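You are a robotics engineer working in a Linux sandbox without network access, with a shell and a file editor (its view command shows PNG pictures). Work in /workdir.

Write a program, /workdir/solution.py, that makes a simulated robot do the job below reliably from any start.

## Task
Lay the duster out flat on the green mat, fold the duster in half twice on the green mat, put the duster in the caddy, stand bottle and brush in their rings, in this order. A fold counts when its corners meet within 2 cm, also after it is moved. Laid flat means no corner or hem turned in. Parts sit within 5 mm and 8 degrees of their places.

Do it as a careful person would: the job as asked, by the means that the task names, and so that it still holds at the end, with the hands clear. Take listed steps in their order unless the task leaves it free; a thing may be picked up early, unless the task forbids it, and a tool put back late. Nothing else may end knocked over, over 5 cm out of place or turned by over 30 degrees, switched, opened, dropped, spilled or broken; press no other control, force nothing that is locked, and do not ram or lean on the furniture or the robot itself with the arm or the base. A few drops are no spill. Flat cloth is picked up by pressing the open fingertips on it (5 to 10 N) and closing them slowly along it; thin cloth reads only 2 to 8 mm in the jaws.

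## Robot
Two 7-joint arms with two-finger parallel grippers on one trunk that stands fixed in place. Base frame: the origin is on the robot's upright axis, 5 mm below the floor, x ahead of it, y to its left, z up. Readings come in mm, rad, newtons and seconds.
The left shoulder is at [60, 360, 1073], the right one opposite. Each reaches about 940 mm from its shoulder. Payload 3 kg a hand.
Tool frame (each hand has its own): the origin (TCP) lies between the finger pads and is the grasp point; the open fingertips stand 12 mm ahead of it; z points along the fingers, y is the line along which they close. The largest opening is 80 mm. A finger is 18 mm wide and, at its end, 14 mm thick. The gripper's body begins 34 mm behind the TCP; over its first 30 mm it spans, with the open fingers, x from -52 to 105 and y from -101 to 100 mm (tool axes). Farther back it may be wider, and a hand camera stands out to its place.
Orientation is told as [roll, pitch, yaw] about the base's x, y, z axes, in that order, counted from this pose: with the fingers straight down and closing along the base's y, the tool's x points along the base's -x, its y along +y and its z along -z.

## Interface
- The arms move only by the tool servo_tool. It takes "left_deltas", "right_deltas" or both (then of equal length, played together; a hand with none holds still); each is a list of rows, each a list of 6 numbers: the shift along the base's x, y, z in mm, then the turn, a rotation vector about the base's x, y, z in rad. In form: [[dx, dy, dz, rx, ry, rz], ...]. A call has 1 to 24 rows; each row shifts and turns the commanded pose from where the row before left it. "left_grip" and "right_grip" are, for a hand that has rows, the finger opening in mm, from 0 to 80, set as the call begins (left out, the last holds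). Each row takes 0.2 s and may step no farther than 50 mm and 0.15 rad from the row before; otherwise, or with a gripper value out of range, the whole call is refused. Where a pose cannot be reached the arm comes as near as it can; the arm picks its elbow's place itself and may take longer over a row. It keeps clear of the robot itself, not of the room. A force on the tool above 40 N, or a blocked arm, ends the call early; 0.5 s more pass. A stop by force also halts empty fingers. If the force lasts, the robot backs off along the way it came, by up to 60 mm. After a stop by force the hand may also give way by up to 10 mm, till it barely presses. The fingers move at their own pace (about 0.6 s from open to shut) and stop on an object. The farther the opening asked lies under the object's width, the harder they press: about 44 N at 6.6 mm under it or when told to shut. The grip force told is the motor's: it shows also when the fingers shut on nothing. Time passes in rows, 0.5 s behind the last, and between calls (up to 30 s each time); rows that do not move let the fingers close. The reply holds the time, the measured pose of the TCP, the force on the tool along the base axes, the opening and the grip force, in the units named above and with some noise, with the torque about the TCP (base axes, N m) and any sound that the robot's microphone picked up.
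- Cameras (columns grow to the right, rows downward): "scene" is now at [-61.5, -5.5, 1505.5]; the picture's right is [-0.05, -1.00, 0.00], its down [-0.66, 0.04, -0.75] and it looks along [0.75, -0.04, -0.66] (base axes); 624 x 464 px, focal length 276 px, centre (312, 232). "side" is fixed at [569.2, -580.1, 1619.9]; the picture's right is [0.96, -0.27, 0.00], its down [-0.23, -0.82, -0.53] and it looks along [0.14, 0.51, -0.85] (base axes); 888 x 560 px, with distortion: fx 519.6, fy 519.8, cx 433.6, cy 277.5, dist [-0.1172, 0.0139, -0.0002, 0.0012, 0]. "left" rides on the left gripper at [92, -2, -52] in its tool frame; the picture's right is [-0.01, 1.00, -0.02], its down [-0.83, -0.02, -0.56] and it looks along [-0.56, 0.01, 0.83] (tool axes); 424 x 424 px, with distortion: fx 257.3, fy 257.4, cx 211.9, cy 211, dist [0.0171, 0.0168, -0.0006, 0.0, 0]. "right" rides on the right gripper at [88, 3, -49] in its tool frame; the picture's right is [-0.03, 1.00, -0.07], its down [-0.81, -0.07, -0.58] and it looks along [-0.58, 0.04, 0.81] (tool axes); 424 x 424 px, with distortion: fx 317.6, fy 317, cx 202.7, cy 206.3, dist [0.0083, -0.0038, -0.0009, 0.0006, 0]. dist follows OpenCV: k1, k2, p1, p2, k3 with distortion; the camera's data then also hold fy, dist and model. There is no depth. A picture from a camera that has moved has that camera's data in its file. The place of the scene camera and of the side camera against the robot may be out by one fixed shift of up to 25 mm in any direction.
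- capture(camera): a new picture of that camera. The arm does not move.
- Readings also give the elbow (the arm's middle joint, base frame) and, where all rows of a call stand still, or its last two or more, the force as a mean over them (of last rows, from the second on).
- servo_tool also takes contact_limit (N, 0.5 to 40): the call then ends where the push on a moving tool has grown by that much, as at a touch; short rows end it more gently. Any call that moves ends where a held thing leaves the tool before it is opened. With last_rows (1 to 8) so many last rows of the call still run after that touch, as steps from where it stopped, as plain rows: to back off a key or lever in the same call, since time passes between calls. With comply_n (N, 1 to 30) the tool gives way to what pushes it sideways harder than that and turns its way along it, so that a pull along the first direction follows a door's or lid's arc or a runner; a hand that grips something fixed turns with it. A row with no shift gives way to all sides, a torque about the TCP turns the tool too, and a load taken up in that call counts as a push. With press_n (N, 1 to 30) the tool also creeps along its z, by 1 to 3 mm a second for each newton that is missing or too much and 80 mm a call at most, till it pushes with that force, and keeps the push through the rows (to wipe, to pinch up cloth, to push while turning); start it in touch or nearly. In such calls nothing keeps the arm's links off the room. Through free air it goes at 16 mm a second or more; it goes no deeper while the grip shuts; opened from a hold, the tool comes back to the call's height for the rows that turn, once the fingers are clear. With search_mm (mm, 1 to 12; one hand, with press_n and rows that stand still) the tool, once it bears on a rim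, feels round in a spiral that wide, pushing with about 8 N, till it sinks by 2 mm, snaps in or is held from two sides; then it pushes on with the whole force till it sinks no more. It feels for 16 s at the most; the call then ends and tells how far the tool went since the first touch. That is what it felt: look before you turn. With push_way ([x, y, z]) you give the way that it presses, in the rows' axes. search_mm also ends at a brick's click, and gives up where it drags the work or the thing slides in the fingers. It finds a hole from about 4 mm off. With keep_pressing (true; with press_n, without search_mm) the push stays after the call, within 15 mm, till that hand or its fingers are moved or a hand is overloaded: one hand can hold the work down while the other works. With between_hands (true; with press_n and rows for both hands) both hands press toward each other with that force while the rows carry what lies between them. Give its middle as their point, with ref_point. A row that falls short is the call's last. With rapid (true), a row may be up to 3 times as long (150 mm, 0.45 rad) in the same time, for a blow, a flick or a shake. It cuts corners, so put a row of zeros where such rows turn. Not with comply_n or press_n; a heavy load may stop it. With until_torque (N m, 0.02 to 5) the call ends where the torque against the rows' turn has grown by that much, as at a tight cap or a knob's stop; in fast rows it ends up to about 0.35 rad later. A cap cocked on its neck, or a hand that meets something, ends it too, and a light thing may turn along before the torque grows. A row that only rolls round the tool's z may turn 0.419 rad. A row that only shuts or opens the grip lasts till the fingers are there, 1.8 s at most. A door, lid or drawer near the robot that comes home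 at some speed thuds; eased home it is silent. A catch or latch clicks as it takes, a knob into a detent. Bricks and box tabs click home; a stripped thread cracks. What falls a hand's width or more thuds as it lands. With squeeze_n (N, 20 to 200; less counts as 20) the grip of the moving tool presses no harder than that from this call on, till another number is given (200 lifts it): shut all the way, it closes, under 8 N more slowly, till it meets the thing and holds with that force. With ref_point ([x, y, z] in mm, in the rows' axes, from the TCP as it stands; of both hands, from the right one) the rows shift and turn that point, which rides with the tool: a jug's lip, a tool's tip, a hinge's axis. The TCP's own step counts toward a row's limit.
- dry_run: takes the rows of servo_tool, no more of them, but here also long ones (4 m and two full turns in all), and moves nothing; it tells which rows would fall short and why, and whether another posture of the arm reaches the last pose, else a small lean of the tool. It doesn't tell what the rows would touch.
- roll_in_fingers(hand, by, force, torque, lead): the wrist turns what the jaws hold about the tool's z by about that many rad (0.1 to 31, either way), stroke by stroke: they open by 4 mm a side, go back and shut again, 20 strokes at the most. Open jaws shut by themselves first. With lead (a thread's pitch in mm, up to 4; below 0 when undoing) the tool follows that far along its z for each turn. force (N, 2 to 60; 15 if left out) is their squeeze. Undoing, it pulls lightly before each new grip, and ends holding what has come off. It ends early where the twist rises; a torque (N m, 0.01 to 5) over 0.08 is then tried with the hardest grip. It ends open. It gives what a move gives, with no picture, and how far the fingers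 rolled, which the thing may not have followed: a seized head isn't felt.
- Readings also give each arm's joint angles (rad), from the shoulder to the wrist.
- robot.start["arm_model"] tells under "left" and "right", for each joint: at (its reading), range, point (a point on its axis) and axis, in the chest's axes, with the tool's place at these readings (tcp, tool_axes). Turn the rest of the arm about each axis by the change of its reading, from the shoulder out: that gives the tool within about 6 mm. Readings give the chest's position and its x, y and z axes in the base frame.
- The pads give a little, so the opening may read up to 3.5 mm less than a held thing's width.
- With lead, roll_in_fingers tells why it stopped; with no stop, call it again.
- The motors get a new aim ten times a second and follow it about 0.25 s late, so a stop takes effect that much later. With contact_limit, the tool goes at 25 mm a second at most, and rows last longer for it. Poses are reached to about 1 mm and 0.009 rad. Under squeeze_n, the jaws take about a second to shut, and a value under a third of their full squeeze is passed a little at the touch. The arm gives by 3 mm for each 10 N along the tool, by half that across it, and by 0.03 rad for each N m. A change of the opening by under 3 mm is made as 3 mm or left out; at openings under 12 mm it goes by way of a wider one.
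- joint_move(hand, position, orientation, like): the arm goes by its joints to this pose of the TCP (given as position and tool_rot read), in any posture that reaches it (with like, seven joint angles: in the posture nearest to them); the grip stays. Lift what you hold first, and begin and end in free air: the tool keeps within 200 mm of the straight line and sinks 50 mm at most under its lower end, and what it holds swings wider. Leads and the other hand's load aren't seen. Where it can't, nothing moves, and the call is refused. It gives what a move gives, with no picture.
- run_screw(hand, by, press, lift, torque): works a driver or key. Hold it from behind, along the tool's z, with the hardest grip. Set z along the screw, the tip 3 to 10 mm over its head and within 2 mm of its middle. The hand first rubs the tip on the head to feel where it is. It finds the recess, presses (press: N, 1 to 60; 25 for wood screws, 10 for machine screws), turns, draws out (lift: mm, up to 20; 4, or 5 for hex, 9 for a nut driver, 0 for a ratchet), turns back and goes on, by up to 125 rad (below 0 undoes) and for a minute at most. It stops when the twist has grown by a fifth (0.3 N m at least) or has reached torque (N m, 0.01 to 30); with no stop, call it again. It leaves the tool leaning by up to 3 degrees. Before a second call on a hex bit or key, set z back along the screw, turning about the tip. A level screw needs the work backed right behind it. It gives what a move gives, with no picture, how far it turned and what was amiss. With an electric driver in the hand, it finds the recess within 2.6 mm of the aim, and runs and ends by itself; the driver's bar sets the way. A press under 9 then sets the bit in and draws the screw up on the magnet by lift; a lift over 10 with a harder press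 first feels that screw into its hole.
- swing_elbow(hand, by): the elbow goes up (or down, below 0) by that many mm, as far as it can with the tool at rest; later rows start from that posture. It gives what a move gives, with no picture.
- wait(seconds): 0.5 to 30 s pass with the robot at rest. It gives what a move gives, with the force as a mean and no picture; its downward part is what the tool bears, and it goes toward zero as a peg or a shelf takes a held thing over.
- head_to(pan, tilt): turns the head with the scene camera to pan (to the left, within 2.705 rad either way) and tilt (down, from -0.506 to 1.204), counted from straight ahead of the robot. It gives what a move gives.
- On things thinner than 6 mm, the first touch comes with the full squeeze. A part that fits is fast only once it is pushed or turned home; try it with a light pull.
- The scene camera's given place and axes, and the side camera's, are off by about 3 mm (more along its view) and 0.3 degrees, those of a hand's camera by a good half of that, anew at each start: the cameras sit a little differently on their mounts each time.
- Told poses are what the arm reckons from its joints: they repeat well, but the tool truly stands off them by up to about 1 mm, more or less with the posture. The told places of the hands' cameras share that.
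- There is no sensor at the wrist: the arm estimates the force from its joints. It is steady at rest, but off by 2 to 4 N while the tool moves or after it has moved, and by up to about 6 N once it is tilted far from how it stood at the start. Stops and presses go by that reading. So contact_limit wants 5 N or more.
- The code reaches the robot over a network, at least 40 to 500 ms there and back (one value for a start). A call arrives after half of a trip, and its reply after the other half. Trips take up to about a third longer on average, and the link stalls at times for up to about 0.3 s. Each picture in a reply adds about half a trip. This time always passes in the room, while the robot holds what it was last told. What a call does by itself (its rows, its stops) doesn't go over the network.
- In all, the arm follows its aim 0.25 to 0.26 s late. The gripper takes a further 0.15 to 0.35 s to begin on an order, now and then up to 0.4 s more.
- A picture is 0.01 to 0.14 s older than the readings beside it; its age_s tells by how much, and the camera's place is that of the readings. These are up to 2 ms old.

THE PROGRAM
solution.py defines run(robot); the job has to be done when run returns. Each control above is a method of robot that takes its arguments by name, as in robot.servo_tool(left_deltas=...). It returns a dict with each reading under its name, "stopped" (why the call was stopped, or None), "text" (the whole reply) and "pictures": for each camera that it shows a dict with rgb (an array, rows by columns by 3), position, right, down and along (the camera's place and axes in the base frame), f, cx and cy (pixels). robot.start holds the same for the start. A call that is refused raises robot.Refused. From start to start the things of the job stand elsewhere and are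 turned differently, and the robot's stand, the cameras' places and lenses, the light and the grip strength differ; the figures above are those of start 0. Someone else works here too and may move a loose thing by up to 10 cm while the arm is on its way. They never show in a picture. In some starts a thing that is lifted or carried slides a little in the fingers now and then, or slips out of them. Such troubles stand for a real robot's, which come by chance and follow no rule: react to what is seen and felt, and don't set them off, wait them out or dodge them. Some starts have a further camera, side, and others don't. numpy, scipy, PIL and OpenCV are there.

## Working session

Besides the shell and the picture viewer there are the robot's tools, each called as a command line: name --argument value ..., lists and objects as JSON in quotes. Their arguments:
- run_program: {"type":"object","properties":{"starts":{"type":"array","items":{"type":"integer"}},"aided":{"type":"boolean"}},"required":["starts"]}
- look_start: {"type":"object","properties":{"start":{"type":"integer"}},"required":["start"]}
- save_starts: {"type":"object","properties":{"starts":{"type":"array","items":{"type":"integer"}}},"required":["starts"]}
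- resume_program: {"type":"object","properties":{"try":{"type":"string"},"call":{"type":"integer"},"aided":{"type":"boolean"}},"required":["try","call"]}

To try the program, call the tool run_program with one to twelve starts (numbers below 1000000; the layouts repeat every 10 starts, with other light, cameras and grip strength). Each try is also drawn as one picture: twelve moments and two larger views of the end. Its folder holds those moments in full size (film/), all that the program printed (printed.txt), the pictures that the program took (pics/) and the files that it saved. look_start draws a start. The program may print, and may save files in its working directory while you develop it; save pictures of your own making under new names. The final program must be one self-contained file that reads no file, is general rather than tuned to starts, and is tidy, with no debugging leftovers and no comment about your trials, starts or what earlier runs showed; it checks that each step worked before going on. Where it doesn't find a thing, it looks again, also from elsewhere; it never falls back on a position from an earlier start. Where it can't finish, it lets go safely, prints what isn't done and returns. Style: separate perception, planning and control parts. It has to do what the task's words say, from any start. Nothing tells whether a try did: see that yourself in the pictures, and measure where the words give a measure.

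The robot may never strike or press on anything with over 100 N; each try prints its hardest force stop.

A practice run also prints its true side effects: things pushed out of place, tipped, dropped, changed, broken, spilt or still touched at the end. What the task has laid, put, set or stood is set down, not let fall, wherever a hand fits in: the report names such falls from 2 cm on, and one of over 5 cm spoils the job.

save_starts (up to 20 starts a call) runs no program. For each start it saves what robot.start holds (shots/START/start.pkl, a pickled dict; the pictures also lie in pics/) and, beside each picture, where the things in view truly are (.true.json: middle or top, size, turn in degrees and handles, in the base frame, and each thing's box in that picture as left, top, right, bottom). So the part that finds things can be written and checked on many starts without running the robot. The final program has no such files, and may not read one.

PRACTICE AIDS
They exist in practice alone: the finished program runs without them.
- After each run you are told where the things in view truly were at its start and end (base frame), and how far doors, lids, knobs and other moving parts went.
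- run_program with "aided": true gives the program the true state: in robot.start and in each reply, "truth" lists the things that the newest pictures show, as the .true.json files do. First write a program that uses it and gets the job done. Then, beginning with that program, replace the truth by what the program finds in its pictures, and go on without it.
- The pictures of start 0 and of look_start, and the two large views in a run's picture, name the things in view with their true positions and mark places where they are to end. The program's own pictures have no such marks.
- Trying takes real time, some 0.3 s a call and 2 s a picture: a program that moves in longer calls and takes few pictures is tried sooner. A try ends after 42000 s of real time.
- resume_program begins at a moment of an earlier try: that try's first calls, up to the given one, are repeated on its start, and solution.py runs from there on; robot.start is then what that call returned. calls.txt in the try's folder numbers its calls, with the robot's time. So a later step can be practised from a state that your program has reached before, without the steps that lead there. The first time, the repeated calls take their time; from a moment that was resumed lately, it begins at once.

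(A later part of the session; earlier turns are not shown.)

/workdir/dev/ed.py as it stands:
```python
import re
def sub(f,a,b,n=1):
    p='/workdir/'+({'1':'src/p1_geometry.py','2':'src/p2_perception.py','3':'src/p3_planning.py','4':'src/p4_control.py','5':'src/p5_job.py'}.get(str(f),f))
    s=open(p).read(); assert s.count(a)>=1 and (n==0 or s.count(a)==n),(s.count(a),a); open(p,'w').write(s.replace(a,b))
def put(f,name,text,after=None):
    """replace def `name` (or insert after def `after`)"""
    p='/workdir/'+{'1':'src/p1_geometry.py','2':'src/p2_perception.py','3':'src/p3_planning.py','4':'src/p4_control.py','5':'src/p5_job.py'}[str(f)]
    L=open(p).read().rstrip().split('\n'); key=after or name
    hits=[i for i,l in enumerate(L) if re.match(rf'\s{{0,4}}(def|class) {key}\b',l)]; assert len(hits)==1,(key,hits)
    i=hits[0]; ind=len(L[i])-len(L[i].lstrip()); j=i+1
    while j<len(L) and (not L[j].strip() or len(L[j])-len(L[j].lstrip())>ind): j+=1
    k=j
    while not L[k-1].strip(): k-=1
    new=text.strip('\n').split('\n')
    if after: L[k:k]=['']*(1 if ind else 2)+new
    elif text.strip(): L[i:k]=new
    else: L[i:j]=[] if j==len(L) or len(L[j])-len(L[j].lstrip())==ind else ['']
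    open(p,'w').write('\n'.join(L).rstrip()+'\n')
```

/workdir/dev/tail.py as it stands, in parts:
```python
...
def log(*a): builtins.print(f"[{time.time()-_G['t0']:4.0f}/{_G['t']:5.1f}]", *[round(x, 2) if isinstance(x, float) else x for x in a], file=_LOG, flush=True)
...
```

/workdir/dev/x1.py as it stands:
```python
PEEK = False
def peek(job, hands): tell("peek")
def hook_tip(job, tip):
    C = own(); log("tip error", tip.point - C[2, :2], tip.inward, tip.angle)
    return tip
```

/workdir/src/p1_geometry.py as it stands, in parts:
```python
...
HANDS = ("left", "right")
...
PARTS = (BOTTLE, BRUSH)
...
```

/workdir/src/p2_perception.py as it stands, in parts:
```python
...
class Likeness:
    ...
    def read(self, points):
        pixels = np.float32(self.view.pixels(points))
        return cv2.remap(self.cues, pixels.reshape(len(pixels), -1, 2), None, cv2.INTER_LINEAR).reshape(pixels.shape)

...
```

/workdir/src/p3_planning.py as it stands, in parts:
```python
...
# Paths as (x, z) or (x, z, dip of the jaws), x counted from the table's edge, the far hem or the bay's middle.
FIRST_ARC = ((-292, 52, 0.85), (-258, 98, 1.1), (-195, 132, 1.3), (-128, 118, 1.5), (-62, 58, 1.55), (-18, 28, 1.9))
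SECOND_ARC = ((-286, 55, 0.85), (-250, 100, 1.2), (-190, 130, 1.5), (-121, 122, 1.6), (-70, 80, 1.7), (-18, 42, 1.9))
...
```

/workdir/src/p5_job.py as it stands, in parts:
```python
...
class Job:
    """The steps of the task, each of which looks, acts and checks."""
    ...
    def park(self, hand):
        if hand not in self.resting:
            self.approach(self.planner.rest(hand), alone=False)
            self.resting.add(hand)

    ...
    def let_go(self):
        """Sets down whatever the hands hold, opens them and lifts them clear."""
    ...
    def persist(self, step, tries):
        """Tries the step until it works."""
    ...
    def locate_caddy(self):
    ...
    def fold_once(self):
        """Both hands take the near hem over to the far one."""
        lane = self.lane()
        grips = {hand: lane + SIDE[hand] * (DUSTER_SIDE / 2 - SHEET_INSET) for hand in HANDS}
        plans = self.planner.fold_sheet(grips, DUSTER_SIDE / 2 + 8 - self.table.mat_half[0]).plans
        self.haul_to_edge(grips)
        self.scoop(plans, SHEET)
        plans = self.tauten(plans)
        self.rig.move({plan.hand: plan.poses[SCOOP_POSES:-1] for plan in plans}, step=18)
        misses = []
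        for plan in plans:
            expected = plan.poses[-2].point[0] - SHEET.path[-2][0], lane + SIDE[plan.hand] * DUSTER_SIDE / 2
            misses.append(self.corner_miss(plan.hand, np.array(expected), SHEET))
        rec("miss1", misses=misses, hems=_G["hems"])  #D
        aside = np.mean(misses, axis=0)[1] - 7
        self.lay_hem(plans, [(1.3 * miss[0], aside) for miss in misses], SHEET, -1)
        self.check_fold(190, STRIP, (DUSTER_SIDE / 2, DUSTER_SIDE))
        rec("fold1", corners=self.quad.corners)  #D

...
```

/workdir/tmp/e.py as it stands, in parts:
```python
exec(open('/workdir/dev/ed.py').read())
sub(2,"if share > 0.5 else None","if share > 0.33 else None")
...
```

```bash
cd /workdir && ls; ls runs 2>/dev/null | tail -12; cat dev/x4.py; echo ------; cat dev/x6.py; echo -----; cat dev/lib.py; echo ----; cat dev/lg.sh; echo ----; cat dev/rs.py
```

```text
dev
pics
runs
shots
solution.py
src
start0
tmp
041_start60
041_start80
042_start80
042_start81
042_start82
042_start83
042_start84
042_start85
042_start86
042_start87
042_start88
042_start89
def _run(robot):
    job = Job(robot); job.survey()
    for part in PARTS:
        for k in range(3):
            try:
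                job.stand_part(part); break
            except Setback as e:
                log("SETBACK", e); hands = [h for h in HANDS if h not in job.resting]
                job.rig.pause(hands, 4, grip=80); job.rig.rise(hands, 80); job.rig.look(hands[0])
                t = _G["truth"][{"bottle": "shelf cleaner bottle", "brush": "round shelf brush"}[part.name]]; log("after", true_part(part), t["tilt"])
------
def hook_task(job, left):
    if left != 2: return False
    rig = job.rig; save_state(job, "stowed")
    for part in PARTS:
        job.locate_part(part)
        try:
            plan = job.take_part(part); h = plan.hand
            way = plan.poses[2:-2]; run = np.r_[0, np.cumsum(length(np.diff([p.point for p in way], axis=0)))]
            s = _G["rng"].uniform(0.15, 0.97) * run[-1]; k = np.searchsorted(run, s)
            goal = Pose(np.array([np.interp(s, run, c) for c in np.transpose([p.point for p in way])]), way[k].axes)
            rig.move({h: way[1:k] + [goal]}, step=22, swing=0.1); rig.pause([h], 3, grip=80)
        except Setback as e: log("SETBACK", e); h = "left"
        near = rig.pose(h).point[:2]; job.let_go()
        job.view("left", near, 250)
        c = true_part(part); job.planner.note_part(part, c[:2])
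        for slant in ((0, 0), (0, 0.5), (0, -0.5)): job.view("left", c[:2], 150, slant)
        t = _G["truth"][{"bottle": "shelf cleaner bottle", "brush": "round shelf brush"}[part.name]]
        log("DROPPED", part.name, near, true_part(part), t["tilt"], len(_G["views"])); rec("drop_" + part.name, near=near)
    save_state(job, "dropped")
    return True
-----
import os,sys,glob,pickle,time,builtins; os.chdir('/workdir/tmp')
exec("".join(open(f).read()+"\n" for f in sorted(glob.glob('/workdir/src/p*.py'))))
np.set_printoptions(precision=2,suppress=True,linewidth=220,legacy='1.25')
def log(*a):
    if '-v' in sys.argv: print('   ',*a)
def show(*a): pass
def load(run):
    D=pickle.load(open(glob.glob(f'/workdir/runs/{run}/views.pkl')[0],'rb')); out=[]
    for v in D['views']:
        F=Frame(*v['frame']); w=View(v['picture'],F,v['white']); w.free=v['free']; w.info=v; w.frame=F; out.append(w)
    return out, D['table'] and Table(*D['table'])
import json
def world(s):
    S=pickle.load(open(f'/workdir/shots/{s}/start.pkl','rb')); T={}
    for f in glob.glob(f'/workdir/shots/{s}/pics/*.true.json'):
        t=json.load(open(f))
        for x in (t.get('things',t) if isinstance(t,dict) else t): T[x['name']+('_top' if 'top' in x else '')]=x
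    m=T['green mat_top']; F=Frame(m['top'],np.radians(m['yaw']+90))
    P=Planner({h:Arm(S['arm_model'][h],S['chest position'],F) for h in HANDS},-210.)
    c=F.from_base(T['caddy']['centre'])[:2]; y=np.radians(T['caddy']['yaw']+90)-F.yaw
    C=Caddy(c,y,c-BAY_OFFSET*towards(y),[Ring(c+spin(RING_OFFSET*(1,k),y),r) for k,r in((1,30),(-1,26))]); P.note_caddy(C)
    parts={p:F.from_base(T[n]['centre'])[:2] for p,n in((BOTTLE,'shelf cleaner bottle'),(BRUSH,'round shelf brush'))}
    for p in parts: P.note_part(p,parts[p])
    return P,C,parts,F
def jaws(plan):
    z=plan.poses[0].axes[:,2]; e=plan.poses[-1].axes[:,2]
    return f"{plan.hand[0]} sk{np.arcsin(z[1]):+.1f} cam{'L' if plan.poses[0].axes[1,0]>0 else 'R'} dip{np.arctan2(-e[2],e[0]):.1f}"
----
for d in /workdir/runs/$1_*; do echo "== ${d##*_}"; grep -v -E '^\s+(~|\^|try: _run|File .* in run$)|^$|Traceback|no plan' $d/log.txt | grep -E "${2:-.}" | sed -E 's/^\[ *[0-9]+\/ *([0-9]+)\.[0-9]\]/\1/; s/array//g; s/np.float64//g; s/ +/ /g; s/\[ /[/g; s/, /,/g' | cut -c1-${3:-220}; done
----
import sys,glob,pickle,numpy as np
from scipy.spatial.distance import cdist
np.set_printoptions(precision=1,suppress=True,linewidth=200,legacy='1.25')
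def I(v): return ','.join(f'{x:+.0f}' for x in np.ravel(v))
def stk(r):
    C=r['C']; d=C.mean(0)-r['centre']; a=np.arctan2(d[1],d[0])-np.pi/4; c,s=np.cos(a),np.sin(a)
    return (C-C[1])@np.array([[c,-s,0],[s,c,0],[0,0,1]])
def S(r):
    D=stk(r); return ' '.join(I(D[i,:2]) for i in (0,3,2))+f" ={cdist(D[:,:2],D[:,:2]).max():.0f}/{cdist(D,D).max():.0f}"
def J(r,h):
    p,A=r['pose'][h]; n=A[:,1]*np.sign(A[0,1]); return f"{h[0]} z{p[2]:.0f} d{np.arctan2(np.hypot(*n[:2]),n[2]):.1f} s{np.arcsin(np.cross([0,0,1],n)@A[:,2]/np.hypot(*n[:2])):+.1f}"
def recs(names):
    for n in names:
        for d in sorted(glob.glob(f'/workdir/runs/{n}_*')):
            try: yield d.split('start')[-1],pickle.load(open(d+'/rec.pkl','rb'))
            except FileNotFoundError: print(d,'no rec')
if __name__=='__main__':
    R=list(recs([a for a in sys.argv[1:] if a[0]!='-'])); Q='-q' in sys.argv; P=(lambda *a:None) if Q else print
    print('fold1'); T=[]
    for s,r in R:
        if 'fold1' not in r: print(s,'-'); continue
        o=[]; row=[]
        for k,(h,n,f) in enumerate((('right',0,1),('left',3,2))):
            p=r['release1']['pose'][h][0]; C=r['fold1']['C']; row+=[*(C[n]-C[f])]
            o.append(f"{J(r['release1'],h)} hem{r['miss1']['hems'][k]:.0f} miss {I(r['miss1']['misses'][k])} l{r['release1']['C'][n,2]-p[2]:.0f} t-x {C[n,0]-p[0]:.0f} gap {I(C[n]-C[f])}")
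        P(s,' | '.join(o)); T.append(row)
    print('mean',np.mean(T,0),'sd',np.std(T,0)); print('fold2'); T=[]
    for s,r in R:
        if 'fold2' not in r: print(s,'-'); continue
        h=r['release2']['hands'][0]; p=r['release2']['pose'][h][0]; C=r['fold2']['C']; T.append(stk(r['fold2'])[[0,3,2],:2].ravel())
        P(s,J(r['release2'],h),f"w{r['scoop2']['w'][h]} err{I(r['edge2']['err'][0])} yaw{r['edge2']['yaw']:+.2f} miss",I(r['miss2']['misses'][0]),'held',I(r['release2']['C'][3]-p),I(r['release2']['C'][2]-p),'t-x',I((C[3]-p)[:2]),'|',S(r['fold2']))
    print('mean',np.mean(T,0),'sd',np.std(T,0)); print('stow'); T=[]; U=[]
    for s,r in R:
        if 'bay' not in r: print(s,'-'); continue
        h=r['release4']['hands'][0]; T.append(stk(r['bay'])[[0,3,2],:2].ravel()); U.append(T[-1]-stk(r['fold2'])[[0,3,2],:2].ravel())
        P(s,J(r['release4'],h),f"w{r['scoop4']['w'][h]} edge",S(r['edge4']),'| bay',S(r['bay']),'off',I(r['bay']['off']),f"{r['bay']['yaw']:+.2f}")
    print('mean',np.mean(T,0),'sd',np.std(T,0)); print('change',np.mean(U,0),'sd',np.std(U,0))
```

```bash
cd /workdir && sh dev/lg.sh 042 'head sees| caddy ' | head -70; ls runs/042_start80 runs/042_start80/pics | head -80 | tr '\n' ' '; du -sh runs
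```

```text
== start80
32 caddy [-47.7 309.3] 0.02
288 caddy [-48.1 310.4] 0.02
302 head sees None
311 head sees Place(centre=([-57.5,322.1]),yaw=0.017173905380921357)
== start81
43 caddy [55. 309.7] 0.35
408 caddy [55. 309.5] 0.35
425 head sees None
435 head sees Place(centre=([47.9,308.9]),yaw=0.35659819769066586)
== start82
37 caddy [-33.5 321.6] -0.02
387 caddy [-34.2 321.6] -0.02
404 head sees None
413 head sees Place(centre=([-35.3,333.9]),yaw=-0.023893507637497233)
== start83
31 caddy [10.4 287.8] 0.39
338 caddy [10.2 287.5] 0.39
356 head sees Place(centre=([3.7,303.1]),yaw=0.3947083464876149)
365 head sees Place(centre=([6.4,304.3]),yaw=0.3874204840752788)
== start84
35 caddy [-22.9 293.8] 0.42
376 caddy [-23.4 293.6] 0.42
394 head sees None
403 head sees Place(centre=([-23.6,308.3]),yaw=0.4308763225720405)
== start85
35 caddy [30.1 299. ] 0.17
471 caddy [30.8 299.6] 0.17
486 head sees None
495 head sees Place(centre=([47.8,276.8]),yaw=0.16489077083205547)
== start86
45 caddy [-27.7 324.4] -0.01
441 caddy [-27.9 324.6] -0.01
460 head sees None
469 head sees Place(centre=([-30.5,306. ]),yaw=-0.01378612872550062)
== start87
38 caddy [-44. 294.8] 0.05
317 caddy [-43.9 294.7] 0.05
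334 head sees None
343 head sees Place(centre=([-53.3,292. ]),yaw=0.04852439861663025)
== start88
37 caddy [36. 310.5] 0.04
350 caddy [35.7 310.9] 0.04
364 head sees None
373 head sees Place(centre=([38.7,317. ]),yaw=0.038118423670925196)
== start89
37 caddy [8.2 308.8] -0.13
336 caddy [7.5 308.1] -0.13
351 head sees None
361 head sees Place(centre=([18.1,291.5]),yaw=-0.14040636374366697)
runs/042_start80: c09.png c10.png c13.png calls.txt film film.png log.txt pics printed.txt rec.pkl solution.py v01.png v02.png v03.png v04.png v05.png v06.png v07.png v08.png v11.png v12.png v14.png v15.png v16.png views.pkl  runs/042_start80/pics: 000_left.json 000_left.png 000_right.json 000_right.png 000_scene.json 000_scene.png 000_side.json 000_side.png 005_scene.json 005_scene.png 006_right.json 006_right.png 009_right.json 009_right.png 011_right.json 011_right.png 022_scene.json 022_scene.png 023_left.json 023_left.png 025_left.json 025_left.png 029_scene.json 029_scene.png 031_right.json 031_right.png 034_right.json 034_right.png 046_right.json 046_right.png 057_right.json 057_right.png 067_right.json 067_right.png 086_right.json 086_right.png 088_right.json 088_right.png 101_right.json 101_right.png 111_right.json 111_right.png 112_left.json 112_left.png 119_right.json 119_right.png 129_right.json 129_right.png 138_left.json 138_left.png 145_right.json 145_right.png 3.8G	runs
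```

```bash
cd /workdir && cat > dev/x4.py <<'E'
def _run(robot):
    job = Job(robot); job.persist(job.survey, 3); job.locate_caddy()
    for part in PARTS:
        try: job.persist(partial(job.stand_part, part), 3)
        except Failure as e: log("FAILURE", e)
    job.let_go()
    for h in HANDS: job.park(h)
E
python - <<'E'
exec(open('/workdir/dev/ed.py').read())
sub(5,"aside = np.mean(misses, axis=0)[1] - 7","aside = np.mean(misses, axis=0)[1] - 2")
sub(3,"(-62, 58, 1.55), (-18, 28, 1.9))","(-62, 58, 1.55), (-20, 28, 1.9))")
E
python dev/build.py dev/x1.py dev/x4.py
```

```text
1860 lines
```

run_program --starts '[80,41,52,43,44,45,46,47,48,49]' --aided true

```text
start 80: the program ran to its end; ended at 302 s after 147 calls; force stops 0; side effects: none; picture: runs/043_start80/film.png
truly, at the start (base frame, mm): duster middle [757.0, -393.0, 763.0], its own corners [[747.0, -414.0, 747.0], [868.0, -434.0, 748.0], [732.0, -291.0, 749.0], [609.0, -460.0, 749.0]], 36% lying open; green mat top [772.0, -140.0, 745.0], turned -85.0 degrees; caddy top [666.0, 158.0, 749.0], turned -84.0 degrees; caddy middle [706.0, 162.0, 765.0], turned -84.0 degrees; shelf cleaner bottle middle [794.0, 369.0, 816.0], turned -98.0 degrees; round shelf brush middle [667.0, 312.0, 793.0], turned -75.0 degrees
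truly, at the end (base frame, mm): duster middle [757.0, -393.0, 763.0], its own corners [[747.0, -414.0, 747.0], [868.0, -434.0, 748.0], [732.0, -291.0, 749.0], [609.0, -460.0, 749.0]], 36% lying open; green mat top [772.0, -140.0, 745.0], turned -85.0 degrees; caddy top [666.0, 158.0, 749.0], turned -84.0 degrees; caddy middle [706.0, 162.0, 765.0], turned -84.0 degrees; shelf cleaner bottle middle [802.0, 222.0, 820.0], turned -109.0 degrees; round shelf brush middle [814.0, 124.0, 797.0], turned -82.0 degrees

start 41: the program ran to its end; ended at 278 s after 144 calls; force stops 0; side effects: none; picture: runs/043_start41/film.png
truly, at the start (base frame, mm): duster middle [824.0, -272.0, 763.0], its own corners [[815.0, -294.0, 745.0], [937.0, -311.0, 745.0], [765.0, -173.0, 747.0], [689.0, -323.0, 748.0]], 32% lying open; green mat top [754.0, 8.0, 742.0], turned -80.0 degrees; caddy top [721.0, 304.0, 746.0], turned -60.0 degrees; caddy middle [756.0, 324.0, 762.0], turned -60.0 degrees; shelf cleaner bottle middle [732.0, 487.0, 813.0], turned -61.0 degrees; round shelf brush middle [619.0, 444.0, 790.0], turned -88.0 degrees; ceiling light switch middle [768.0, -605.0, 1145.0], turned to 7.0 degrees (shut -7.0, open 7.0)
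truly, at the end (base frame, mm): duster middle [824.0, -272.0, 763.0], its own corners [[815.0, -294.0, 745.0], [937.0, -311.0, 745.0], [765.0, -173.0, 747.0], [689.0, -323.0, 748.0]], 32% lying open; green mat top [754.0, 8.0, 742.0], turned -80.0 degrees; caddy top [721.0, 304.0, 746.0], turned -60.0 degrees; caddy middle [756.0, 324.0, 762.0], turned -60.0 degrees; shelf cleaner bottle middle [819.0, 419.0, 817.0], turned -90.0 degrees; round shelf brush middle [869.0, 333.0, 794.0], turned -80.0 degrees; ceiling light switch middle [768.0, -605.0, 1145.0], turned to 7.0 degrees (shut -7.0, open 7.0)
truly, parts that move: ceiling light switch turns from -7 (shut) to 7 (open) degrees: 7 at the start, 7 to 7 on the way, 7 at the end

start 52: the program ran to its end; ended at 601 s after 290 calls; force stops 0; side effects: none; picture: runs/043_start52/film.png
truly, at the start (base frame, mm): duster middle [795.0, -375.0, 764.0], its own corners [[777.0, -392.0, 747.0], [872.0, -480.0, 748.0], [825.0, -268.0, 749.0], [646.0, -339.0, 750.0]], 34% lying open; green mat top [766.0, -156.0, 745.0], turned -94.0 degrees; caddy top [714.0, 166.0, 749.0], turned -95.0 degrees; caddy middle [754.0, 163.0, 765.0], turned -95.0 degrees; shelf cleaner bottle middle [860.0, 313.0, 816.0], turned -81.0 degrees; round shelf brush middle [728.0, 339.0, 793.0], turned -88.0 degrees
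truly, at the end (base frame, mm): duster middle [795.0, -375.0, 764.0], its own corners [[777.0, -392.0, 747.0], [872.0, -480.0, 748.0], [825.0, -268.0, 749.0], [646.0, -339.0, 750.0]], 34% lying open; green mat top [766.0, -156.0, 745.0], turned -94.0 degrees; caddy top [714.0, 166.0, 749.0], turned -95.0 degrees; caddy middle [754.0, 163.0, 765.0], turned -95.0 degrees; shelf cleaner bottle middle [862.0, 203.0, 820.0], turned -71.0 degrees; round shelf brush middle [851.0, 103.0, 797.0], turned -65.0 degrees; shelf light switch middle [598.0, -751.0, 1148.0], turned to 7.0 degrees (shut -7.0, open 7.0); ceiling light switch middle [625.0, -753.0, 1148.0], turned to 7.0 degrees (shut -7.0, open 7.0)
truly, parts that move: shelf light switch turns from -7 (shut) to 7 (open) degrees: 7 at the start, 7 to 7 on the way, 7 at the end; ceiling light switch turns from -7 (shut) to 7 (open) degrees: 7 at the start, 7 to 7 on the way, 7 at the end

start 43: the program ran to its end; ended at 45 s after 27 calls; force stops 0; side effects: none; picture: runs/043_start43/film.png
truly, at the start (base frame, mm): duster middle [597.0, -685.0, 766.0], its own corners [[579.0, -695.0, 751.0], [664.0, -781.0, 749.0], [639.0, -544.0, 752.0], [443.0, -654.0, 751.0]], 34% lying open; green mat top [666.0, -400.0, 747.0], turned -98.0 degrees; caddy top [678.0, -126.0, 751.0], turned -76.0 degrees; caddy middle [716.0, -116.0, 767.0], turned -76.0 degrees; shelf cleaner bottle middle [786.0, 93.0, 818.0], turned -71.0 degrees; round shelf brush middle [681.0, 102.0, 795.0], turned -79.0 degrees
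truly, at the end (base frame, mm): duster middle [597.0, -685.0, 766.0], its own corners [[579.0, -695.0, 751.0], [664.0, -781.0, 749.0], [639.0, -544.0, 752.0], [443.0, -654.0, 751.0]], 34% lying open; green mat top [666.0, -400.0, 747.0], turned -98.0 degrees; caddy top [678.0, -126.0, 751.0], turned -76.0 degrees; caddy middle [716.0, -116.0, 767.0], turned -76.0 degrees; shelf cleaner bottle middle [786.0, 93.0, 818.0], turned -71.0 degrees; round shelf brush middle [681.0, 102.0, 795.0], turned -79.0 degrees
solution.py:863: RuntimeWarning: invalid value encountered in arccos
  axes = turn(np.cross(away, axes @ aim), np.arccos(-away @ axes @ aim)) @ axes
  r = _umath_linalg.det(a, signature=signature)

start 44: the program ran to its end; ended at 358 s after 149 calls; force stops 0; side effects: none; picture: runs/043_start44/film.png
truly, at the start (base frame, mm): duster middle [687.0, -403.0, 756.0], its own corners [[671.0, -418.0, 742.0], [751.0, -511.0, 742.0], [724.0, -240.0, 744.0], [542.0, -360.0, 743.0]], 42% lying open; green mat top [748.0, -194.0, 739.0], turned -96.0 degrees; caddy top [718.0, 86.0, 743.0], turned -72.0 degrees; caddy middle [756.0, 99.0, 759.0], turned -72.0 degrees; shelf cleaner bottle middle [854.0, 301.0, 810.0], turned -112.0 degrees; round shelf brush middle [746.0, 310.0, 787.0], turned -135.0 degrees
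truly, at the end (base frame, mm): duster middle [687.0, -403.0, 756.0], its own corners [[671.0, -418.0, 742.0], [751.0, -511.0, 742.0], [724.0, -240.0, 744.0], [542.0, -360.0, 743.0]], 42% lying open; green mat top [748.0, -194.0, 739.0], turned -96.0 degrees; caddy top [718.0, 86.0, 743.0], turned -72.0 degrees; caddy middle [756.0, 99.0, 759.0], turned -72.0 degrees; shelf cleaner bottle middle [837.0, 178.0, 814.0], turned -121.0 degrees; round shelf brush middle [868.0, 81.0, 791.0], turned -121.0 degrees
solution.py:863: RuntimeWarning: invalid value encountered in arccos
  axes = turn(np.cross(away, axes @ aim), np.arccos(-away @ axes @ aim)) @ axes
  r = _umath_linalg.det(a, signature=signature)

start 45: the program ran to its end; ended at 500 s after 230 calls; force stops 0; side effects: none; picture: runs/043_start45/film.png
truly, at the start (base frame, mm): duster middle [831.0, -393.0, 756.0], its own corners [[811.0, -406.0, 739.0], [896.0, -488.0, 739.0], [844.0, -273.0, 741.0], [685.0, -360.0, 741.0]], 33% lying open; green mat top [770.0, -208.0, 736.0], turned -89.0 degrees; caddy top [757.0, 81.0, 740.0], turned -79.0 degrees; caddy middle [796.0, 88.0, 756.0], turned -79.0 degrees; shelf cleaner bottle middle [813.0, 277.0, 807.0], turned -110.0 degrees; round shelf brush middle [689.0, 265.0, 784.0], turned -75.0 degrees
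truly, at the end (base frame, mm): duster middle [831.0, -393.0, 756.0], its own corners [[811.0, -406.0, 739.0], [896.0, -488.0, 739.0], [844.0, -273.0, 741.0], [685.0, -360.0, 741.0]], 33% lying open; green mat top [770.0, -208.0, 736.0], turned -89.0 degrees; caddy top [757.0, 80.0, 740.0], turned -79.0 degrees; caddy middle [796.0, 88.0, 756.0], turned -79.0 degrees; shelf cleaner bottle middle [808.0, 150.0, 780.0], turned 156.0 degrees; round shelf brush middle [906.0, 58.0, 788.0], turned -108.0 degrees

start 46: the program ran to its end; ended at 290 s after 144 calls; force stops 0; side effects: none; picture: runs/043_start46/film.png
truly, at the start (base frame, mm): duster middle [766.0, -407.0, 751.0], its own corners [[746.0, -419.0, 734.0], [843.0, -494.0, 734.0], [769.0, -278.0, 735.0], [604.0, -402.0, 736.0]], 34% lying open; green mat top [775.0, -153.0, 731.0], turned -90.0 degrees; caddy top [710.0, 172.0, 735.0], turned -90.0 degrees; caddy middle [750.0, 172.0, 751.0], turned -90.0 degrees; shelf cleaner bottle middle [845.0, 346.0, 802.0], turned -115.0 degrees; round shelf brush middle [703.0, 339.0, 779.0], turned -67.0 degrees
truly, at the end (base frame, mm): duster middle [766.0, -407.0, 751.0], its own corners [[746.0, -419.0, 734.0], [843.0, -494.0, 734.0], [769.0, -278.0, 735.0], [604.0, -402.0, 736.0]], 34% lying open; green mat top [775.0, -153.0, 731.0], turned -90.0 degrees; caddy top [710.0, 172.0, 735.0], turned -90.0 degrees; caddy middle [750.0, 172.0, 751.0], turned -90.0 degrees; shelf cleaner bottle middle [852.0, 220.0, 806.0], turned -124.0 degrees; round shelf brush middle [853.0, 120.0, 783.0], turned -85.0 degrees; shelf light switch middle [650.0, -759.0, 1134.0], turned to 7.0 degrees (shut -7.0, open 7.0)
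truly, parts that move: shelf light switch turns from -7 (shut) to 7 (open) degrees: 7 at the start, 7 to 7 on the way, 7 at the end

start 47: the program ran to its end; ended at 326 s after 173 calls; force stops 0; side effects: none; picture: runs/043_start47/film.png
truly, at the start (base frame, mm): duster middle [817.0, -388.0, 759.0], its own corners [[807.0, -412.0, 742.0], [927.0, -447.0, 742.0], [790.0, -278.0, 744.0], [664.0, -430.0, 744.0]], 35% lying open; green mat top [762.0, -110.0, 740.0], turned -84.0 degrees; caddy top [655.0, 175.0, 743.0], turned -81.0 degrees; caddy middle [694.0, 181.0, 759.0], turned -81.0 degrees; shelf cleaner bottle middle [783.0, 353.0, 810.0], turned -99.0 degrees; round shelf brush middle [634.0, 378.0, 787.0], turned -112.0 degrees
truly, at the end (base frame, mm): duster middle [817.0, -388.0, 759.0], its own corners [[807.0, -412.0, 742.0], [927.0, -447.0, 742.0], [790.0, -278.0, 744.0], [664.0, -430.0, 744.0]], 35% lying open; green mat top [762.0, -110.0, 740.0], turned -84.0 degrees; caddy top [655.0, 175.0, 743.0], turned -81.0 degrees; caddy middle [694.0, 181.0, 759.0], turned -81.0 degrees; shelf cleaner bottle middle [783.0, 353.0, 810.0], turned -99.0 degrees; round shelf brush middle [647.0, 164.0, 764.0], turned 101.0 degrees

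start 48: the program ran to its end; ended at 573 s after 280 calls; force stops 0; side effects: none; picture: runs/043_start48/film.png
truly, at the start (base frame, mm): duster middle [813.0, -329.0, 762.0], its own corners [[803.0, -354.0, 745.0], [920.0, -368.0, 745.0], [783.0, -219.0, 746.0], [662.0, -387.0, 747.0]], 35% lying open; green mat top [752.0, -72.0, 742.0], turned -85.0 degrees; caddy top [723.0, 235.0, 746.0], turned -83.0 degrees; caddy middle [763.0, 240.0, 762.0], turned -83.0 degrees; shelf cleaner bottle middle [771.0, 434.0, 813.0], turned -61.0 degrees; round shelf brush middle [642.0, 387.0, 790.0], turned -78.0 degrees
truly, at the end (base frame, mm): duster middle [813.0, -329.0, 762.0], its own corners [[803.0, -354.0, 745.0], [920.0, -368.0, 745.0], [783.0, -219.0, 746.0], [662.0, -387.0, 747.0]], 35% lying open; green mat top [752.0, -72.0, 742.0], turned -85.0 degrees; caddy top [723.0, 235.0, 746.0], turned -83.0 degrees; caddy middle [763.0, 240.0, 762.0], turned -83.0 degrees; shelf cleaner bottle middle [858.0, 302.0, 817.0], turned -70.0 degrees; round shelf brush middle [685.0, 229.0, 767.0], turned -35.0 degrees

start 49: the program ran to its end; ended at 309 s after 150 calls; force stops 0; side effects: none; picture: runs/043_start49/film.png
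truly, at the start (base frame, mm): duster middle [689.0, -484.0, 767.0], its own corners [[679.0, -503.0, 752.0], [801.0, -534.0, 752.0], [644.0, -389.0, 752.0], [541.0, -527.0, 754.0]], 34% lying open; green mat top [719.0, -251.0, 749.0], turned -100.0 degrees; caddy top [740.0, 66.0, 753.0], turned -107.0 degrees; caddy middle [778.0, 54.0, 769.0], turned -107.0 degrees; shelf cleaner bottle middle [866.0, 223.0, 820.0], turned -104.0 degrees; round shelf brush middle [769.0, 231.0, 797.0], turned -86.0 degrees
truly, at the end (base frame, mm): duster middle [689.0, -484.0, 767.0], its own corners [[679.0, -503.0, 752.0], [801.0, -534.0, 752.0], [644.0, -389.0, 752.0], [541.0, -527.0, 754.0]], 34% lying open; green mat top [719.0, -251.0, 749.0], turned -100.0 degrees; caddy top [740.0, 66.0, 753.0], turned -107.0 degrees; caddy middle [778.0, 54.0, 769.0], turned -107.0 degrees; shelf cleaner bottle middle [893.0, 72.0, 824.0], turned -113.0 degrees; round shelf brush middle [861.0, -22.0, 801.0], turned -98.0 degrees
```

```bash
cd /workdir && for s in 80 45 47; do echo == $s; grep -v -E ' part (bottle|brush) \[' runs/043_start$s/log.txt | sed -E 's/^\[ *[0-9]+\/ *([0-9]+)\.[0-9]\]/\1/; s/array//g; s/np.float64//g; s/ +/ /g; s/\[ /[/g; s/, /,/g' | cut -c1-200; done
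```

```text
== 80
22 touch 9.6
23 table [-208.76555186300385,-210.79789966345425] [180.5 212. ]
32 caddy [-49.2 309.9] 0.02
41 caddy [-49.2 309. ] 0.02
55 stance bottle [57.2 506.1 125. ] [0. -0. 1.] 0.35
55 TRUE part [53.9 510.3] [56.6 507. 69.9] 0 [0.2 0. -5.9]
55 stand bottle left 2.82 [0.3 -0.1 -0.9] -0.0
68 sighted [56.7 507.1] [59.6 509.2] [56.6 507. 69.9]
72 gripped 28.4
75 ring [51.3 360.6] Ring(centre=([56.1,360.3]),radius=29.5) 0.4 28.0 [53.9 360.2] [-4. 1.5 -66.6] 1
82 seated [1.1 -0.8 3.1] 28.0
97 caddy [-48.7 309.2] 0.02
104 stance bottle [52.1 363.3 134. ] [0. -0. 1.] 0.22
104 TRUE part [56.1 359.9] [52.6 359.9 73.9] 0 None
120 stance bottle [51.1 360.5 132. ] [-0. 0.1 1. ] 0.11
120 TRUE part [-28.7 499.2] [52.6 359.9 73.9] 0 None
136 stance bottle [52.4 360. 130.5] [-0. -0. 1.] 0.1
136 TRUE part [-48.7 309.2] [52.6 359.9 73.9] 0 None
155 stance bottle [59.9 397.3 64.1] [-0.1 -0.8 -0.6] -0.43
155 TRUE part [71.3 639.2] [52.6 359.9 73.9] 0 None
166 TRUE part [-128.7 639.2] [52.6 359.9 73.9] 0 None
181 stance bottle [52.5 360.7 129.8] [0. 0. 1.] 0.15
181 TRUE part [211.3 429.2] [52.6 359.9 73.9] 0 None
196 stance bottle [38.5 291.6 91.4] [0.3 0.7 -0.6] -0.5
196 TRUE part [-48.7 59.2] [52.6 359.9 73.9] 0 None
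211 TRUE part [-28.7 809.2] [52.6 359.9 73.9] 0 None
228 TRUE part [211.3 189.2] [52.6 359.9 73.9] 0 None
228 FAILURE the bottle was not found
237 caddy [-49. 309.] 0.02
246 stance brush [-77.1 457.9 75.9] [-0. 0. 1.] 0.71
246 TRUE part [-76.1 462.7] [-74.6 460.5 46.9] 0 [-2.3 -3.5 -5. ]
246 stand brush left 2.56 [0.4 0.2 -0.9] -0.0
256 sighted [-76.9 456.8] [-74.4 463. ] [-74.6 460.5 46.9]
260 gripped 32.4
265 ring [53.5 261.3] Ring(centre=([56.5,262.1]),radius=26.0) 0.4 32.4 [56.2 260.3] [0.2 0.6 -38.3] 4
271 seated [1.7 0. 1.9] 32.4
285 caddy [-48.9 309.1] 0.02
292 stance brush [56.1 262.6 87.1] [0. -0. 1.] 0.64
292 TRUE part [56.7 260.5] [56.7 261.2 50.9] 0 [-0.7 1.5 2.2]
302 END calls 147
== 45
24 touch -0.7
26 table [-206.6910381044645,-209.8809180499786] [180. 208.]
36 caddy [31.2 296.1] 0.18
48 caddy [31. 296.1] 0.18
59 stance bottle [49.2 485.1 133.8] [-0. 0. 1.] 0.37
59 TRUE part [49.5 485.2] [49.9 484.3 70.7] 0 [-0.6 0.7 2.1]
59 stand bottle left 2.82 [0.3 -0.1 -0.9] -0.0
67 sighted [49.3 485. ] [50.7 485.6] [49.9 484.3 70.7]
72 gripped 28.3
74 STOP servo_tool stopped in row 8 (left hand): the held thing left the tool; the commanded pose is now the measured one
74 SETBACK <run_path>.Setback: a move was cut short (stopped in row 8 (left hand): the held thing left the tool; the commanded pose is now the measured one)
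91 caddy [31.1 295.2] 0.18
105 stance bottle [57.2 299.8 19.5] [0.2 -0.9 -0.4] 0.53
105 TRUE part [47.8 432.5] [43.2 357.3 43.7] 112 [1.9 -2.1 -1.9]
119 stance bottle [55.8 301.7 20. ] [0.2 -0.9 -0.4] 0.62
119 TRUE part [44.1 359.8] [43.2 357.3 43.7] 112 [0.6 -0.5 -0.5]
119 SETBACK <run_path>.Setback: no hand can get at the fallen bottle
139 caddy [31.7 294.8] 0.18
147 stance bottle [55.8 301.5 20.4] [0.2 -0.9 -0.4] 0.6
147 TRUE part [42.8 361.3] [43.2 357.3 43.7] 112 [0.6 -0.8 -0. ]
147 SETBACK <run_path>.Setback: no hand can get at the fallen bottle
166 caddy [31.1 295.1] 0.18
174 stance bottle [56. 301.8 20. ] [0.2 -0.9 -0.4] 0.61
174 TRUE part [42.8 361.1] [43.2 357.3 43.7] 112 [0.4 -0.5 -0.3]
174 SETBACK <run_path>.Setback: no hand can get at the fallen bottle
193 caddy [31.2 295.2] 0.18
202 stance bottle [56.2 301.8 20.3] [0.2 -0.9 -0.4] 0.61
202 TRUE part [42.6 361.3] [43.2 357.3 43.7] 112 [0.7 -0.6 0. ]
202 SETBACK <run_path>.Setback: no hand can get at the fallen bottle
221 caddy [31.2 295.1] 0.18
231 stance bottle [56.4 302.1 19.4] [0.2 -0.9 -0.4] 0.61
231 TRUE part [42.9 361.3] [43.2 357.3 43.7] 112 [0.8 -0.3 -0.7]
231 SETBACK <run_path>.Setback: no hand can get at the fallen bottle
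250 caddy [31. 295.] 0.18
259 stance bottle [56. 302. 20.1] [0.2 -0.9 -0.4] 0.62
259 TRUE part [43. 361.5] [43.2 357.3 43.7] 112 [0.4 -0.4 -0.1]
259 SETBACK <run_path>.Setback: no hand can get at the fallen bottle
278 caddy [31.1 295.1] 0.18
286 stance bottle [55.7 301.8 20.7] [0.2 -0.9 -0.4] 0.61
286 TRUE part [42.6 361.4] [43.2 357.3 43.7] 112 [0.2 -0.6 0.4]
286 SETBACK <run_path>.Setback: no hand can get at the fallen bottle
305 caddy [31.3 295.4] 0.18
313 stance bottle [56.1 301.8 19.7] [0.2 -0.9 -0.4] 0.61
313 TRUE part [42.3 361.3] [43.2 357.3 43.7] 112 [1. -0.5 -0.6]
313 SETBACK <run_path>.Setback: no hand can get at the fallen bottle
332 caddy [31. 295.3] 0.18
340 stance bottle [56.1 301.6 20.4] [0.2 -0.9 -0.4] 0.59
340 TRUE part [43.2 361.4] [43.2 357.3 43.7] 112 [0.7 -0.8 0.2]
340 SETBACK <run_path>.Setback: no hand can get at the fallen bottle
361 caddy [31.3 295.1] 0.18
368 stance bottle [55.7 301.8 20.7] [0.2 -0.9 -0.4] 0.61
368 TRUE part [42.9 361.1] [43.2 357.3 43.7] 112 [0.4 -0.6 0.4]
368 SETBACK <run_path>.Setback: no hand can get at the fallen bottle
389 caddy [31. 295.4] 0.18
397 stance bottle [54.3 301.4 20.4] [0.2 -0.9 -0.4] 0.6
397 TRUE part [42.6 361.3] [43.2 357.3 43.7] 112 [-0.5 -0.7 -0.2]
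397 SETBACK <run_path>.Setback: no hand can get at the fallen bottle
405 FAILURE the bottle could not be got into its ring
417 caddy [31.2 295.1] 0.18
429 stance brush [-74.1 472.8 81.6] [-0. -0. 1.] 0.8
429 TRUE part [-75.9 473.8] [-74.2 474. 47.7] 0 [0.2 -0.6 -0.1]
429 stand brush left 0.81 [0.6 -0.2 -0.8] -0.0
439 sighted [-74. 473.5] [-72.9 474.5] [-74.2 474. 47.7]
444 gripped 32.2
452 ring [141.9 263.6] Ring(centre=([141.6,264.6]),radius=27.0) 0.4 32.2 [140.6 264.6] [0.6 -0.7 -37.3] 0
459 seated [0.3 -1.3 0.7] 32.2
477 caddy [31.1 295.1] 0.18
491 stance brush [139.5 263.8 89.2] [-0. -0. 1.] 0.56
491 TRUE part [139.8 264. ] [139.9 264. 51.7] 0 [1.1 0.5 3.5]
499 END calls 230
== 47
23 touch 3.3
24 table [-210.2016882811375,-209.80674696929825] [180.5 212. ]
32 caddy [-41.5 295.4] 0.05
41 caddy [-42.1 296. ] 0.05
54 stance bottle [65.9 458.7 127.7] [0. 0. 1.] 0.21
54 TRUE part [64.5 458. ] [68. 458.7 69.7] 0 None
67 stance bottle [67.3 455.3 129.8] [-0. -0. 1.] 0.23
67 TRUE part [-22.1 486. ] [68. 458.7 69.7] 0 None
80 stance bottle [68.7 453.6 132.1] [0. -0.1 1. ] 0.01
80 TRUE part [-42.1 296. ] [68. 458.7 69.7] 0 None
99 stance bottle [64.7 457.6 127.1] [-0. 0. 1.] 0.25
99 TRUE part [77.9 626. ] [68. 458.7 69.7] 0 None
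110 stance bottle [42.1 492.3 65.6] [0.6 -0.4 -0.7] -0.44
110 TRUE part [-122.1 626. ] [68. 458.7 69.7] 0 None
123 stance bottle [65.7 461.1 130.7] [0. 0. 1.] 0.26
123 TRUE part [217.9 416. ] [68. 458.7 69.7] 0 None
134 TRUE part [-42.1 46. ] [68. 458.7 69.7] 0 None
145 TRUE part [-22.1 796. ] [68. 458.7 69.7] 0 None
160 TRUE part [217.9 176. ] [68. 458.7 69.7] 0 None
160 FAILURE the bottle was not found
169 caddy [-41.6 295.8] 0.05
175 stance brush [-78.8 494.8 77.7] [0. -0. 1.] 0.67
175 TRUE part [-81.6 498. ] [-77.5 499.3 46.7] 0 [-1.6 -4.5 -3. ]
175 stand brush left 2.65 [0.3 -0.1 -0.9] -0.0
183 sighted [-79.1 494.8] [-79.8 501.9] [-77.5 499.3 46.7]
187 gripped 32.2
191 STOP servo_tool stopped in row 18 (left hand): the held thing left the tool; the commanded pose is now the measured one
191 SETBACK <run_path>.Setback: a move was cut short (stopped in row 18 (left hand): the held thing left the tool; the commanded pose is now the measured one)
206 caddy [-41.8 294.7] 0.05
215 stance brush [-121.6 282.2 27.2] [-1. -0.1 -0.1] 0.35
215 TRUE part [-6.7 280.6] [-87.2 285.1 23.7] 91 [-0.9 1.7 6.7]
225 stance brush [-124.2 280.5 26.8] [-1. -0.1 -0.1] 0.33
225 TRUE part [-81.2 287.7] [-87.2 285.1 23.7] 91 None
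235 stance brush [-128.2 261.8 12. ] [-1. -0.2 0.1] 0.17
235 TRUE part [-21.8 484.7] [-87.2 285.1 23.7] 91 None
247 stance brush [-125.9 277.7 21.6] [-1. -0.2 0. ] 0.31
247 TRUE part [-41.8 294.7] [-87.2 285.1 23.7] 91 None
263 stance brush [87.2 382.3 18.8] [0.1 -0.6 -0.8] -0.66
263 TRUE part [78.2 624.7] [-87.2 285.1 23.7] 91 None
273 TRUE part [-121.8 624.7] [-87.2 285.1 23.7] 91 None
281 stance brush [92.3 248.9 9. ] [-0.2 -0.4 -0.9] -1.0
281 TRUE part [218.2 414.7] [-87.2 285.1 23.7] 91 None
291 stance brush [-123.8 311.9 10. ] [-1. 0.1 0.2] 0.17
291 TRUE part [-41.8 44.7] [-87.2 285.1 23.7] 91 None
304 TRUE part [-21.8 794.7] [-87.2 285.1 23.7] 91 None
319 TRUE part [218.2 174.7] [-87.2 285.1 23.7] 91 None
319 FAILURE the brush was not found
326 END calls 173
```

```bash
cd /workdir && for s in 52 48; do echo == $s; grep -v -E ' part (bottle|brush) \[| caddy |None$' runs/043_start$s/log.txt | sed -E 's/^\[ *[0-9]+\/ *([0-9]+)\.[0-9]\]/\1/; s/array//g; s/np.float64//g; s/ +/ /g; s/\[ /[/g; s/, /,/g' | cut -c1-150 | grep -v -E 'stance.* -0\.[0-9]+$'| head -48; done; for s in 41 44 46 49; do echo == $s; grep -E 'stance|STOP|SETB|FAIL' runs/043_start$s/log.txt | sed -E 's/^\[ *[0-9]+\/ *([0-9]+)\.[0-9]\]/\1/; s/\[.*\]//' | tr '\n' ';'; echo; done
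```

```text
== 52
25 touch 2.7
28 table [-208.04743596947492,-209.77555867753443] [179.8 208.6]
60 stance bottle [54.1 484.3 133.1] [0. 0. 1.] 0.37
60 TRUE part [53.8 483.6] [53.7 481.2 70.8] 0 [0.1 2.8 1.3]
60 stand bottle left 2.83 [0.5 0.1 -0.9] -0.0
68 sighted [53.8 484. ] [56.4 482.6] [53.7 481.2 70.8]
73 gripped 28.2
76 ring [64.1 373.1] Ring(centre=([65.9,371.9]),radius=29.5) 0.4 28.2 [63.3 372.5] [-0.9 -0.3 -62.2] 0
84 seated [0.7 -0.2 -0.6] 28.2
109 stance bottle [65.3 373.6 135.1] [-0. -0. 1.] 0.23
126 stance bottle [65.1 369.6 131.5] [0. 0. 1.] 0.23
143 stance bottle [65.2 372.9 135.2] [-0. -0. 1.] 0.2
200 posture left [0.8 0.8 0.2 1.1 -1. 1.3 -1.4] [1.1 0.8 -0.3 1.2 -0.7 1.2 -1.4] [7.3 6.9 6.7] True
238 FAILURE the bottle was not found
259 stance brush [-81.3 499. 80.7] [0. 0. 1.] 0.76
259 TRUE part [-80.2 499.1] [-79.9 496.7 47.8] 0 [-1.6 1.8 -1.1]
259 stand brush left 2.59 [0.4 0.2 -0.9] -0.0
266 sighted [-81.6 498.4] [-78.9 498.6] [-79.9 496.7 47.8]
270 gripped 32.3
272 STOP servo_tool stopped in row 6 (left hand): the held thing left the tool; the commanded pose is now the measured one
272 SETBACK <run_path>.Setback: a move was cut short (stopped in row 6 (left hand): the held thing left the tool; the commanded pose is now the measur
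296 stance brush [63.4 317.5 -12.3] [0.1 -0.8 -0.6] 0.12
326 stance brush [2. 392. -7.6] [-0.1 -0.1 1. ] 0.48
326 TRUE part [-39.2 323.6] [-179.7 817.8 20.8] 91 [185.4 -421.4 -61.9]
336 stance brush [-89.9 272. 34.6] [0.3 0.6 0.8] 0.16
357 stance brush [-217.8 818.3 5.3] [-1. -0.1 -0. ] 0.6
357 TRUE part [-119.2 653.6] [-179.7 817.8 20.8] 91 [-4.4 5.2 -14.4]
370 stance brush [-215.5 810.3 9.2] [-1. -0.2 -0. ] 0.93
370 TRUE part [-177.2 823.9] [-179.7 817.8 20.8] 91 [-2.3 -1.7 -10.3]
370 upright left [82. 33.] 1.05 [0.1 0. -1. ] [1. -0. -0.1] [-93.4 673.9 82.5]
380 short by [-0.3 -0.1 -1.2]
382 gripped 33.7
391 held [-0.2 -4.8 -39.7] 2
424 stance brush [-92.7 669.1 74.1] [-0. 0. 1.] 0.76
424 TRUE part [-93. 673.3] [-92.6 669.2 47.8] 0 [0.5 -0.3 -7.7]
424 stand brush left 2.6 [0.3 0.2 -0.9] -0.0
435 sighted [-92. 668.8] [-91.4 671.3] [-92.6 669.2 47.8]
439 gripped 32.3
447 ring [62.7 272.5] Ring(centre=([63.7,272.5]),radius=26.5) 0.4 32.3 [62.6 272.5] [0.1 0.4 -35.1] 0
454 seated [-1.2 -0.9 -0.7] 32.3
480 stance brush [-4.1 380.5 32. ] [-0.1 -0.5 0.9] 0.59
480 TRUE part [61.8 271.6] [61.4 271.1 51.8] 0 [-63.1 125.4 -49.6]
489 stance brush [57.7 285.3 97.4] [-0.1 0.3 1. ] 0.43
489 TRUE part [-1.2 399.8] [61.4 271.1 51.8] 0 [0.2 5.3 13. ]
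500 stance brush [-2.6 380.9 25.8] [-0. -0.5 0.9] 0.58
500 TRUE part [62.5 274.6] [61.4 271.1 51.8] 0 [-62.9 126.3 -55.8]
510 stance brush [59.5 280. 96.2] [-0.1 0.2 1. ] 0.44
510 TRUE part [-1.2 400.8] [61.4 271.1 51.8] 0 [1.8 3.1 11.1]
== 48
25 touch 4.4
26 table [-209.07803314470092,-209.35350794245383] [179.5 210. ]
59 stance bottle [60. 502.5 133.2] [-0. 0. 1.] 0.4
59 TRUE part [59.6 503.6] [60.3 503. 70.6] 0 [-0.3 -0.5 1.6]
59 stand bottle left 2.82 [0.3 -0.1 -0.9] -0.0
73 sighted [60. 502.5] [60.8 504.3] [60.3 503. 70.6]
77 gripped 28.3
80 ring [134.4 364.7] Ring(centre=([135.4,364.9]),radius=29.5) 0.4 28.3 [136.5 364. ] [0.1 -0. -61.4] 0
86 seated [0.1 -0.6 -1.2] 28.3
109 stance bottle [133.8 364.1 136.2] [-0. 0. 1.] 0.26
125 stance bottle [134.3 365.5 136.8] [-0. 0. 1.] 0.26
141 stance bottle [133.5 365.2 135.9] [-0. 0. 1.] 0.18
191 stance bottle [135.2 365.5 135.4] [0. 0.1 1. ] 0.14
240 FAILURE the bottle was not found
258 stance brush [-73.3 467. 82.3] [-0. 0. 1.] 0.77
258 TRUE part [-74. 467.9] [-72.3 467.5 47.6] 0 [-0.5 -0.9 0.7]
258 stand brush left 2.59 [0.4 0.2 -0.9] -0.0
266 sighted [-72.7 466.5] [-73.3 468.1] [-72.3 467.5 47.6]
270 gripped 32.4
273 STOP servo_tool stopped in row 13 (left hand): the held thing left the tool; the commanded pose is now the measured one
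273 SETBACK <run_path>.Setback: a move was cut short (stopped in row 13 (left hand): the held thing left the tool; the commanded pose is now the measu
293 stance brush [-68.9 280.8 18.2] [-0.7 -0.7 -0.1] 0.52
293 TRUE part [11.9 326.2] [-43.4 306.4 24.6] 91 [-2.5 -0.7 -3.5]
293 SETBACK <run_path>.Setback: no hand can get at the fallen brush
320 stance brush [-67.4 279.5 18.7] [-0.7 -0.7 -0.1] 0.55
320 TRUE part [-41.1 310.7] [-43.4 306.4 24.6] 91 [-1.6 -1.6 -2.5]
320 SETBACK <run_path>.Setback: no hand can get at the fallen brush
346 stance brush [-66.8 279.7 18.3] [-0.7 -0.7 -0.1] 0.54
346 TRUE part [-40.3 310. ] [-43.4 306.4 24.6] 91 [-0.9 -1.5 -2.5]
346 SETBACK <run_path>.Setback: no hand can get at the fallen brush
374 stance brush [-67.2 280.1 18.8] [-0.7 -0.7 -0.1] 0.55
374 TRUE part [-39.7 310.1] [-43.4 306.4 24.6] 91 [-1.2 -1.2 -2. ]
374 SETBACK <run_path>.Setback: no hand can get at the fallen brush
399 stance brush [-67.1 280.3 17.7] [-0.7 -0.7 -0.1] 0.57
399 TRUE part [-40. 310.4] [-43.4 306.4 24.6] 91 [-1.1 -1. -2.8]
399 SETBACK <run_path>.Setback: no hand can get at the fallen brush
425 stance brush [-67.2 280.3 18.4] [-0.7 -0.7 -0.1] 0.57
425 TRUE part [-39.8 310.5] [-43.4 306.4 24.6] 91 [-1.3 -0.9 -2.2]
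425 SETBACK <run_path>.Setback: no hand can get at the fallen brush
434 posture left [2.1 1. -2.4 2.6 0.6 1.4 -0.6] [-0.4 -0.7 0.2 2.6 0.2 1.2 -0.1] [1.2 -0.7 -0.9] False
459 stance brush [-67.1 279.1 16.8] [-0.7 -0.7 -0.1] 0.53
459 TRUE part [-40.1 310.7] [-43.4 306.4 24.6] 91 [-0.8 -2.4 -4.6]
459 SETBACK <run_path>.Setback: no hand can get at the fallen brush
484 stance brush [-66.9 279.7 18.5] [-0.7 -0.7 -0.1] 0.55
484 TRUE part [-39.4 309.1] [-43.4 306.4 24.6] 91 [-1.1 -1.3 -2.5]
484 SETBACK <run_path>.Setback: no hand can get at the fallen brush
510 stance brush [-66.9 279.7 18.9] [-0.7 -0.7 -0.1] 0.57
510 TRUE part [-39.8 310.3] [-43.4 306.4 24.6] 91 [-1.1 -1.3 -1.9]
== 41
53 stance bottle  0.36;97 stance bottle  0.25;113 stance bottle  0.1;125 stance bottle  0.18;134 stance bottle  -0.46;160 stance bottle  -0.1;207 FAILURE the bottle was not found;224 stance brush  0.81;267 stance brush  0.55;
== 44
65 stance bottle  0.45;121 stance bottle  0.25;138 stance bottle  0.19;165 stance bottle  0.11;184 stance bottle  -0.46;221 stance bottle  -0.21;280 FAILURE the bottle was not found;305 stance brush  0.78;    stance = self.see_part(part);
== 46
57 stance bottle  0.38;102 stance bottle  0.23;116 stance bottle  0.17;129 stance bottle  0.19;139 stance bottle  -0.48;168 stance bottle  -0.1;216 FAILURE the bottle was not found;235 stance brush  0.79;281 stance brush  0.63;
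== 49
52 stance bottle  0.46;103 stance bottle  0.1;117 stance bottle  0.23;127 stance bottle  0.31;144 stance bottle  -0.45;176 stance bottle  0.2;196 stance bottle  -0.47;221 stance bottle  -0.22;221 FAILURE the bottle was not found;246 stance brush  0.59;300 stance brush  0.42;
```

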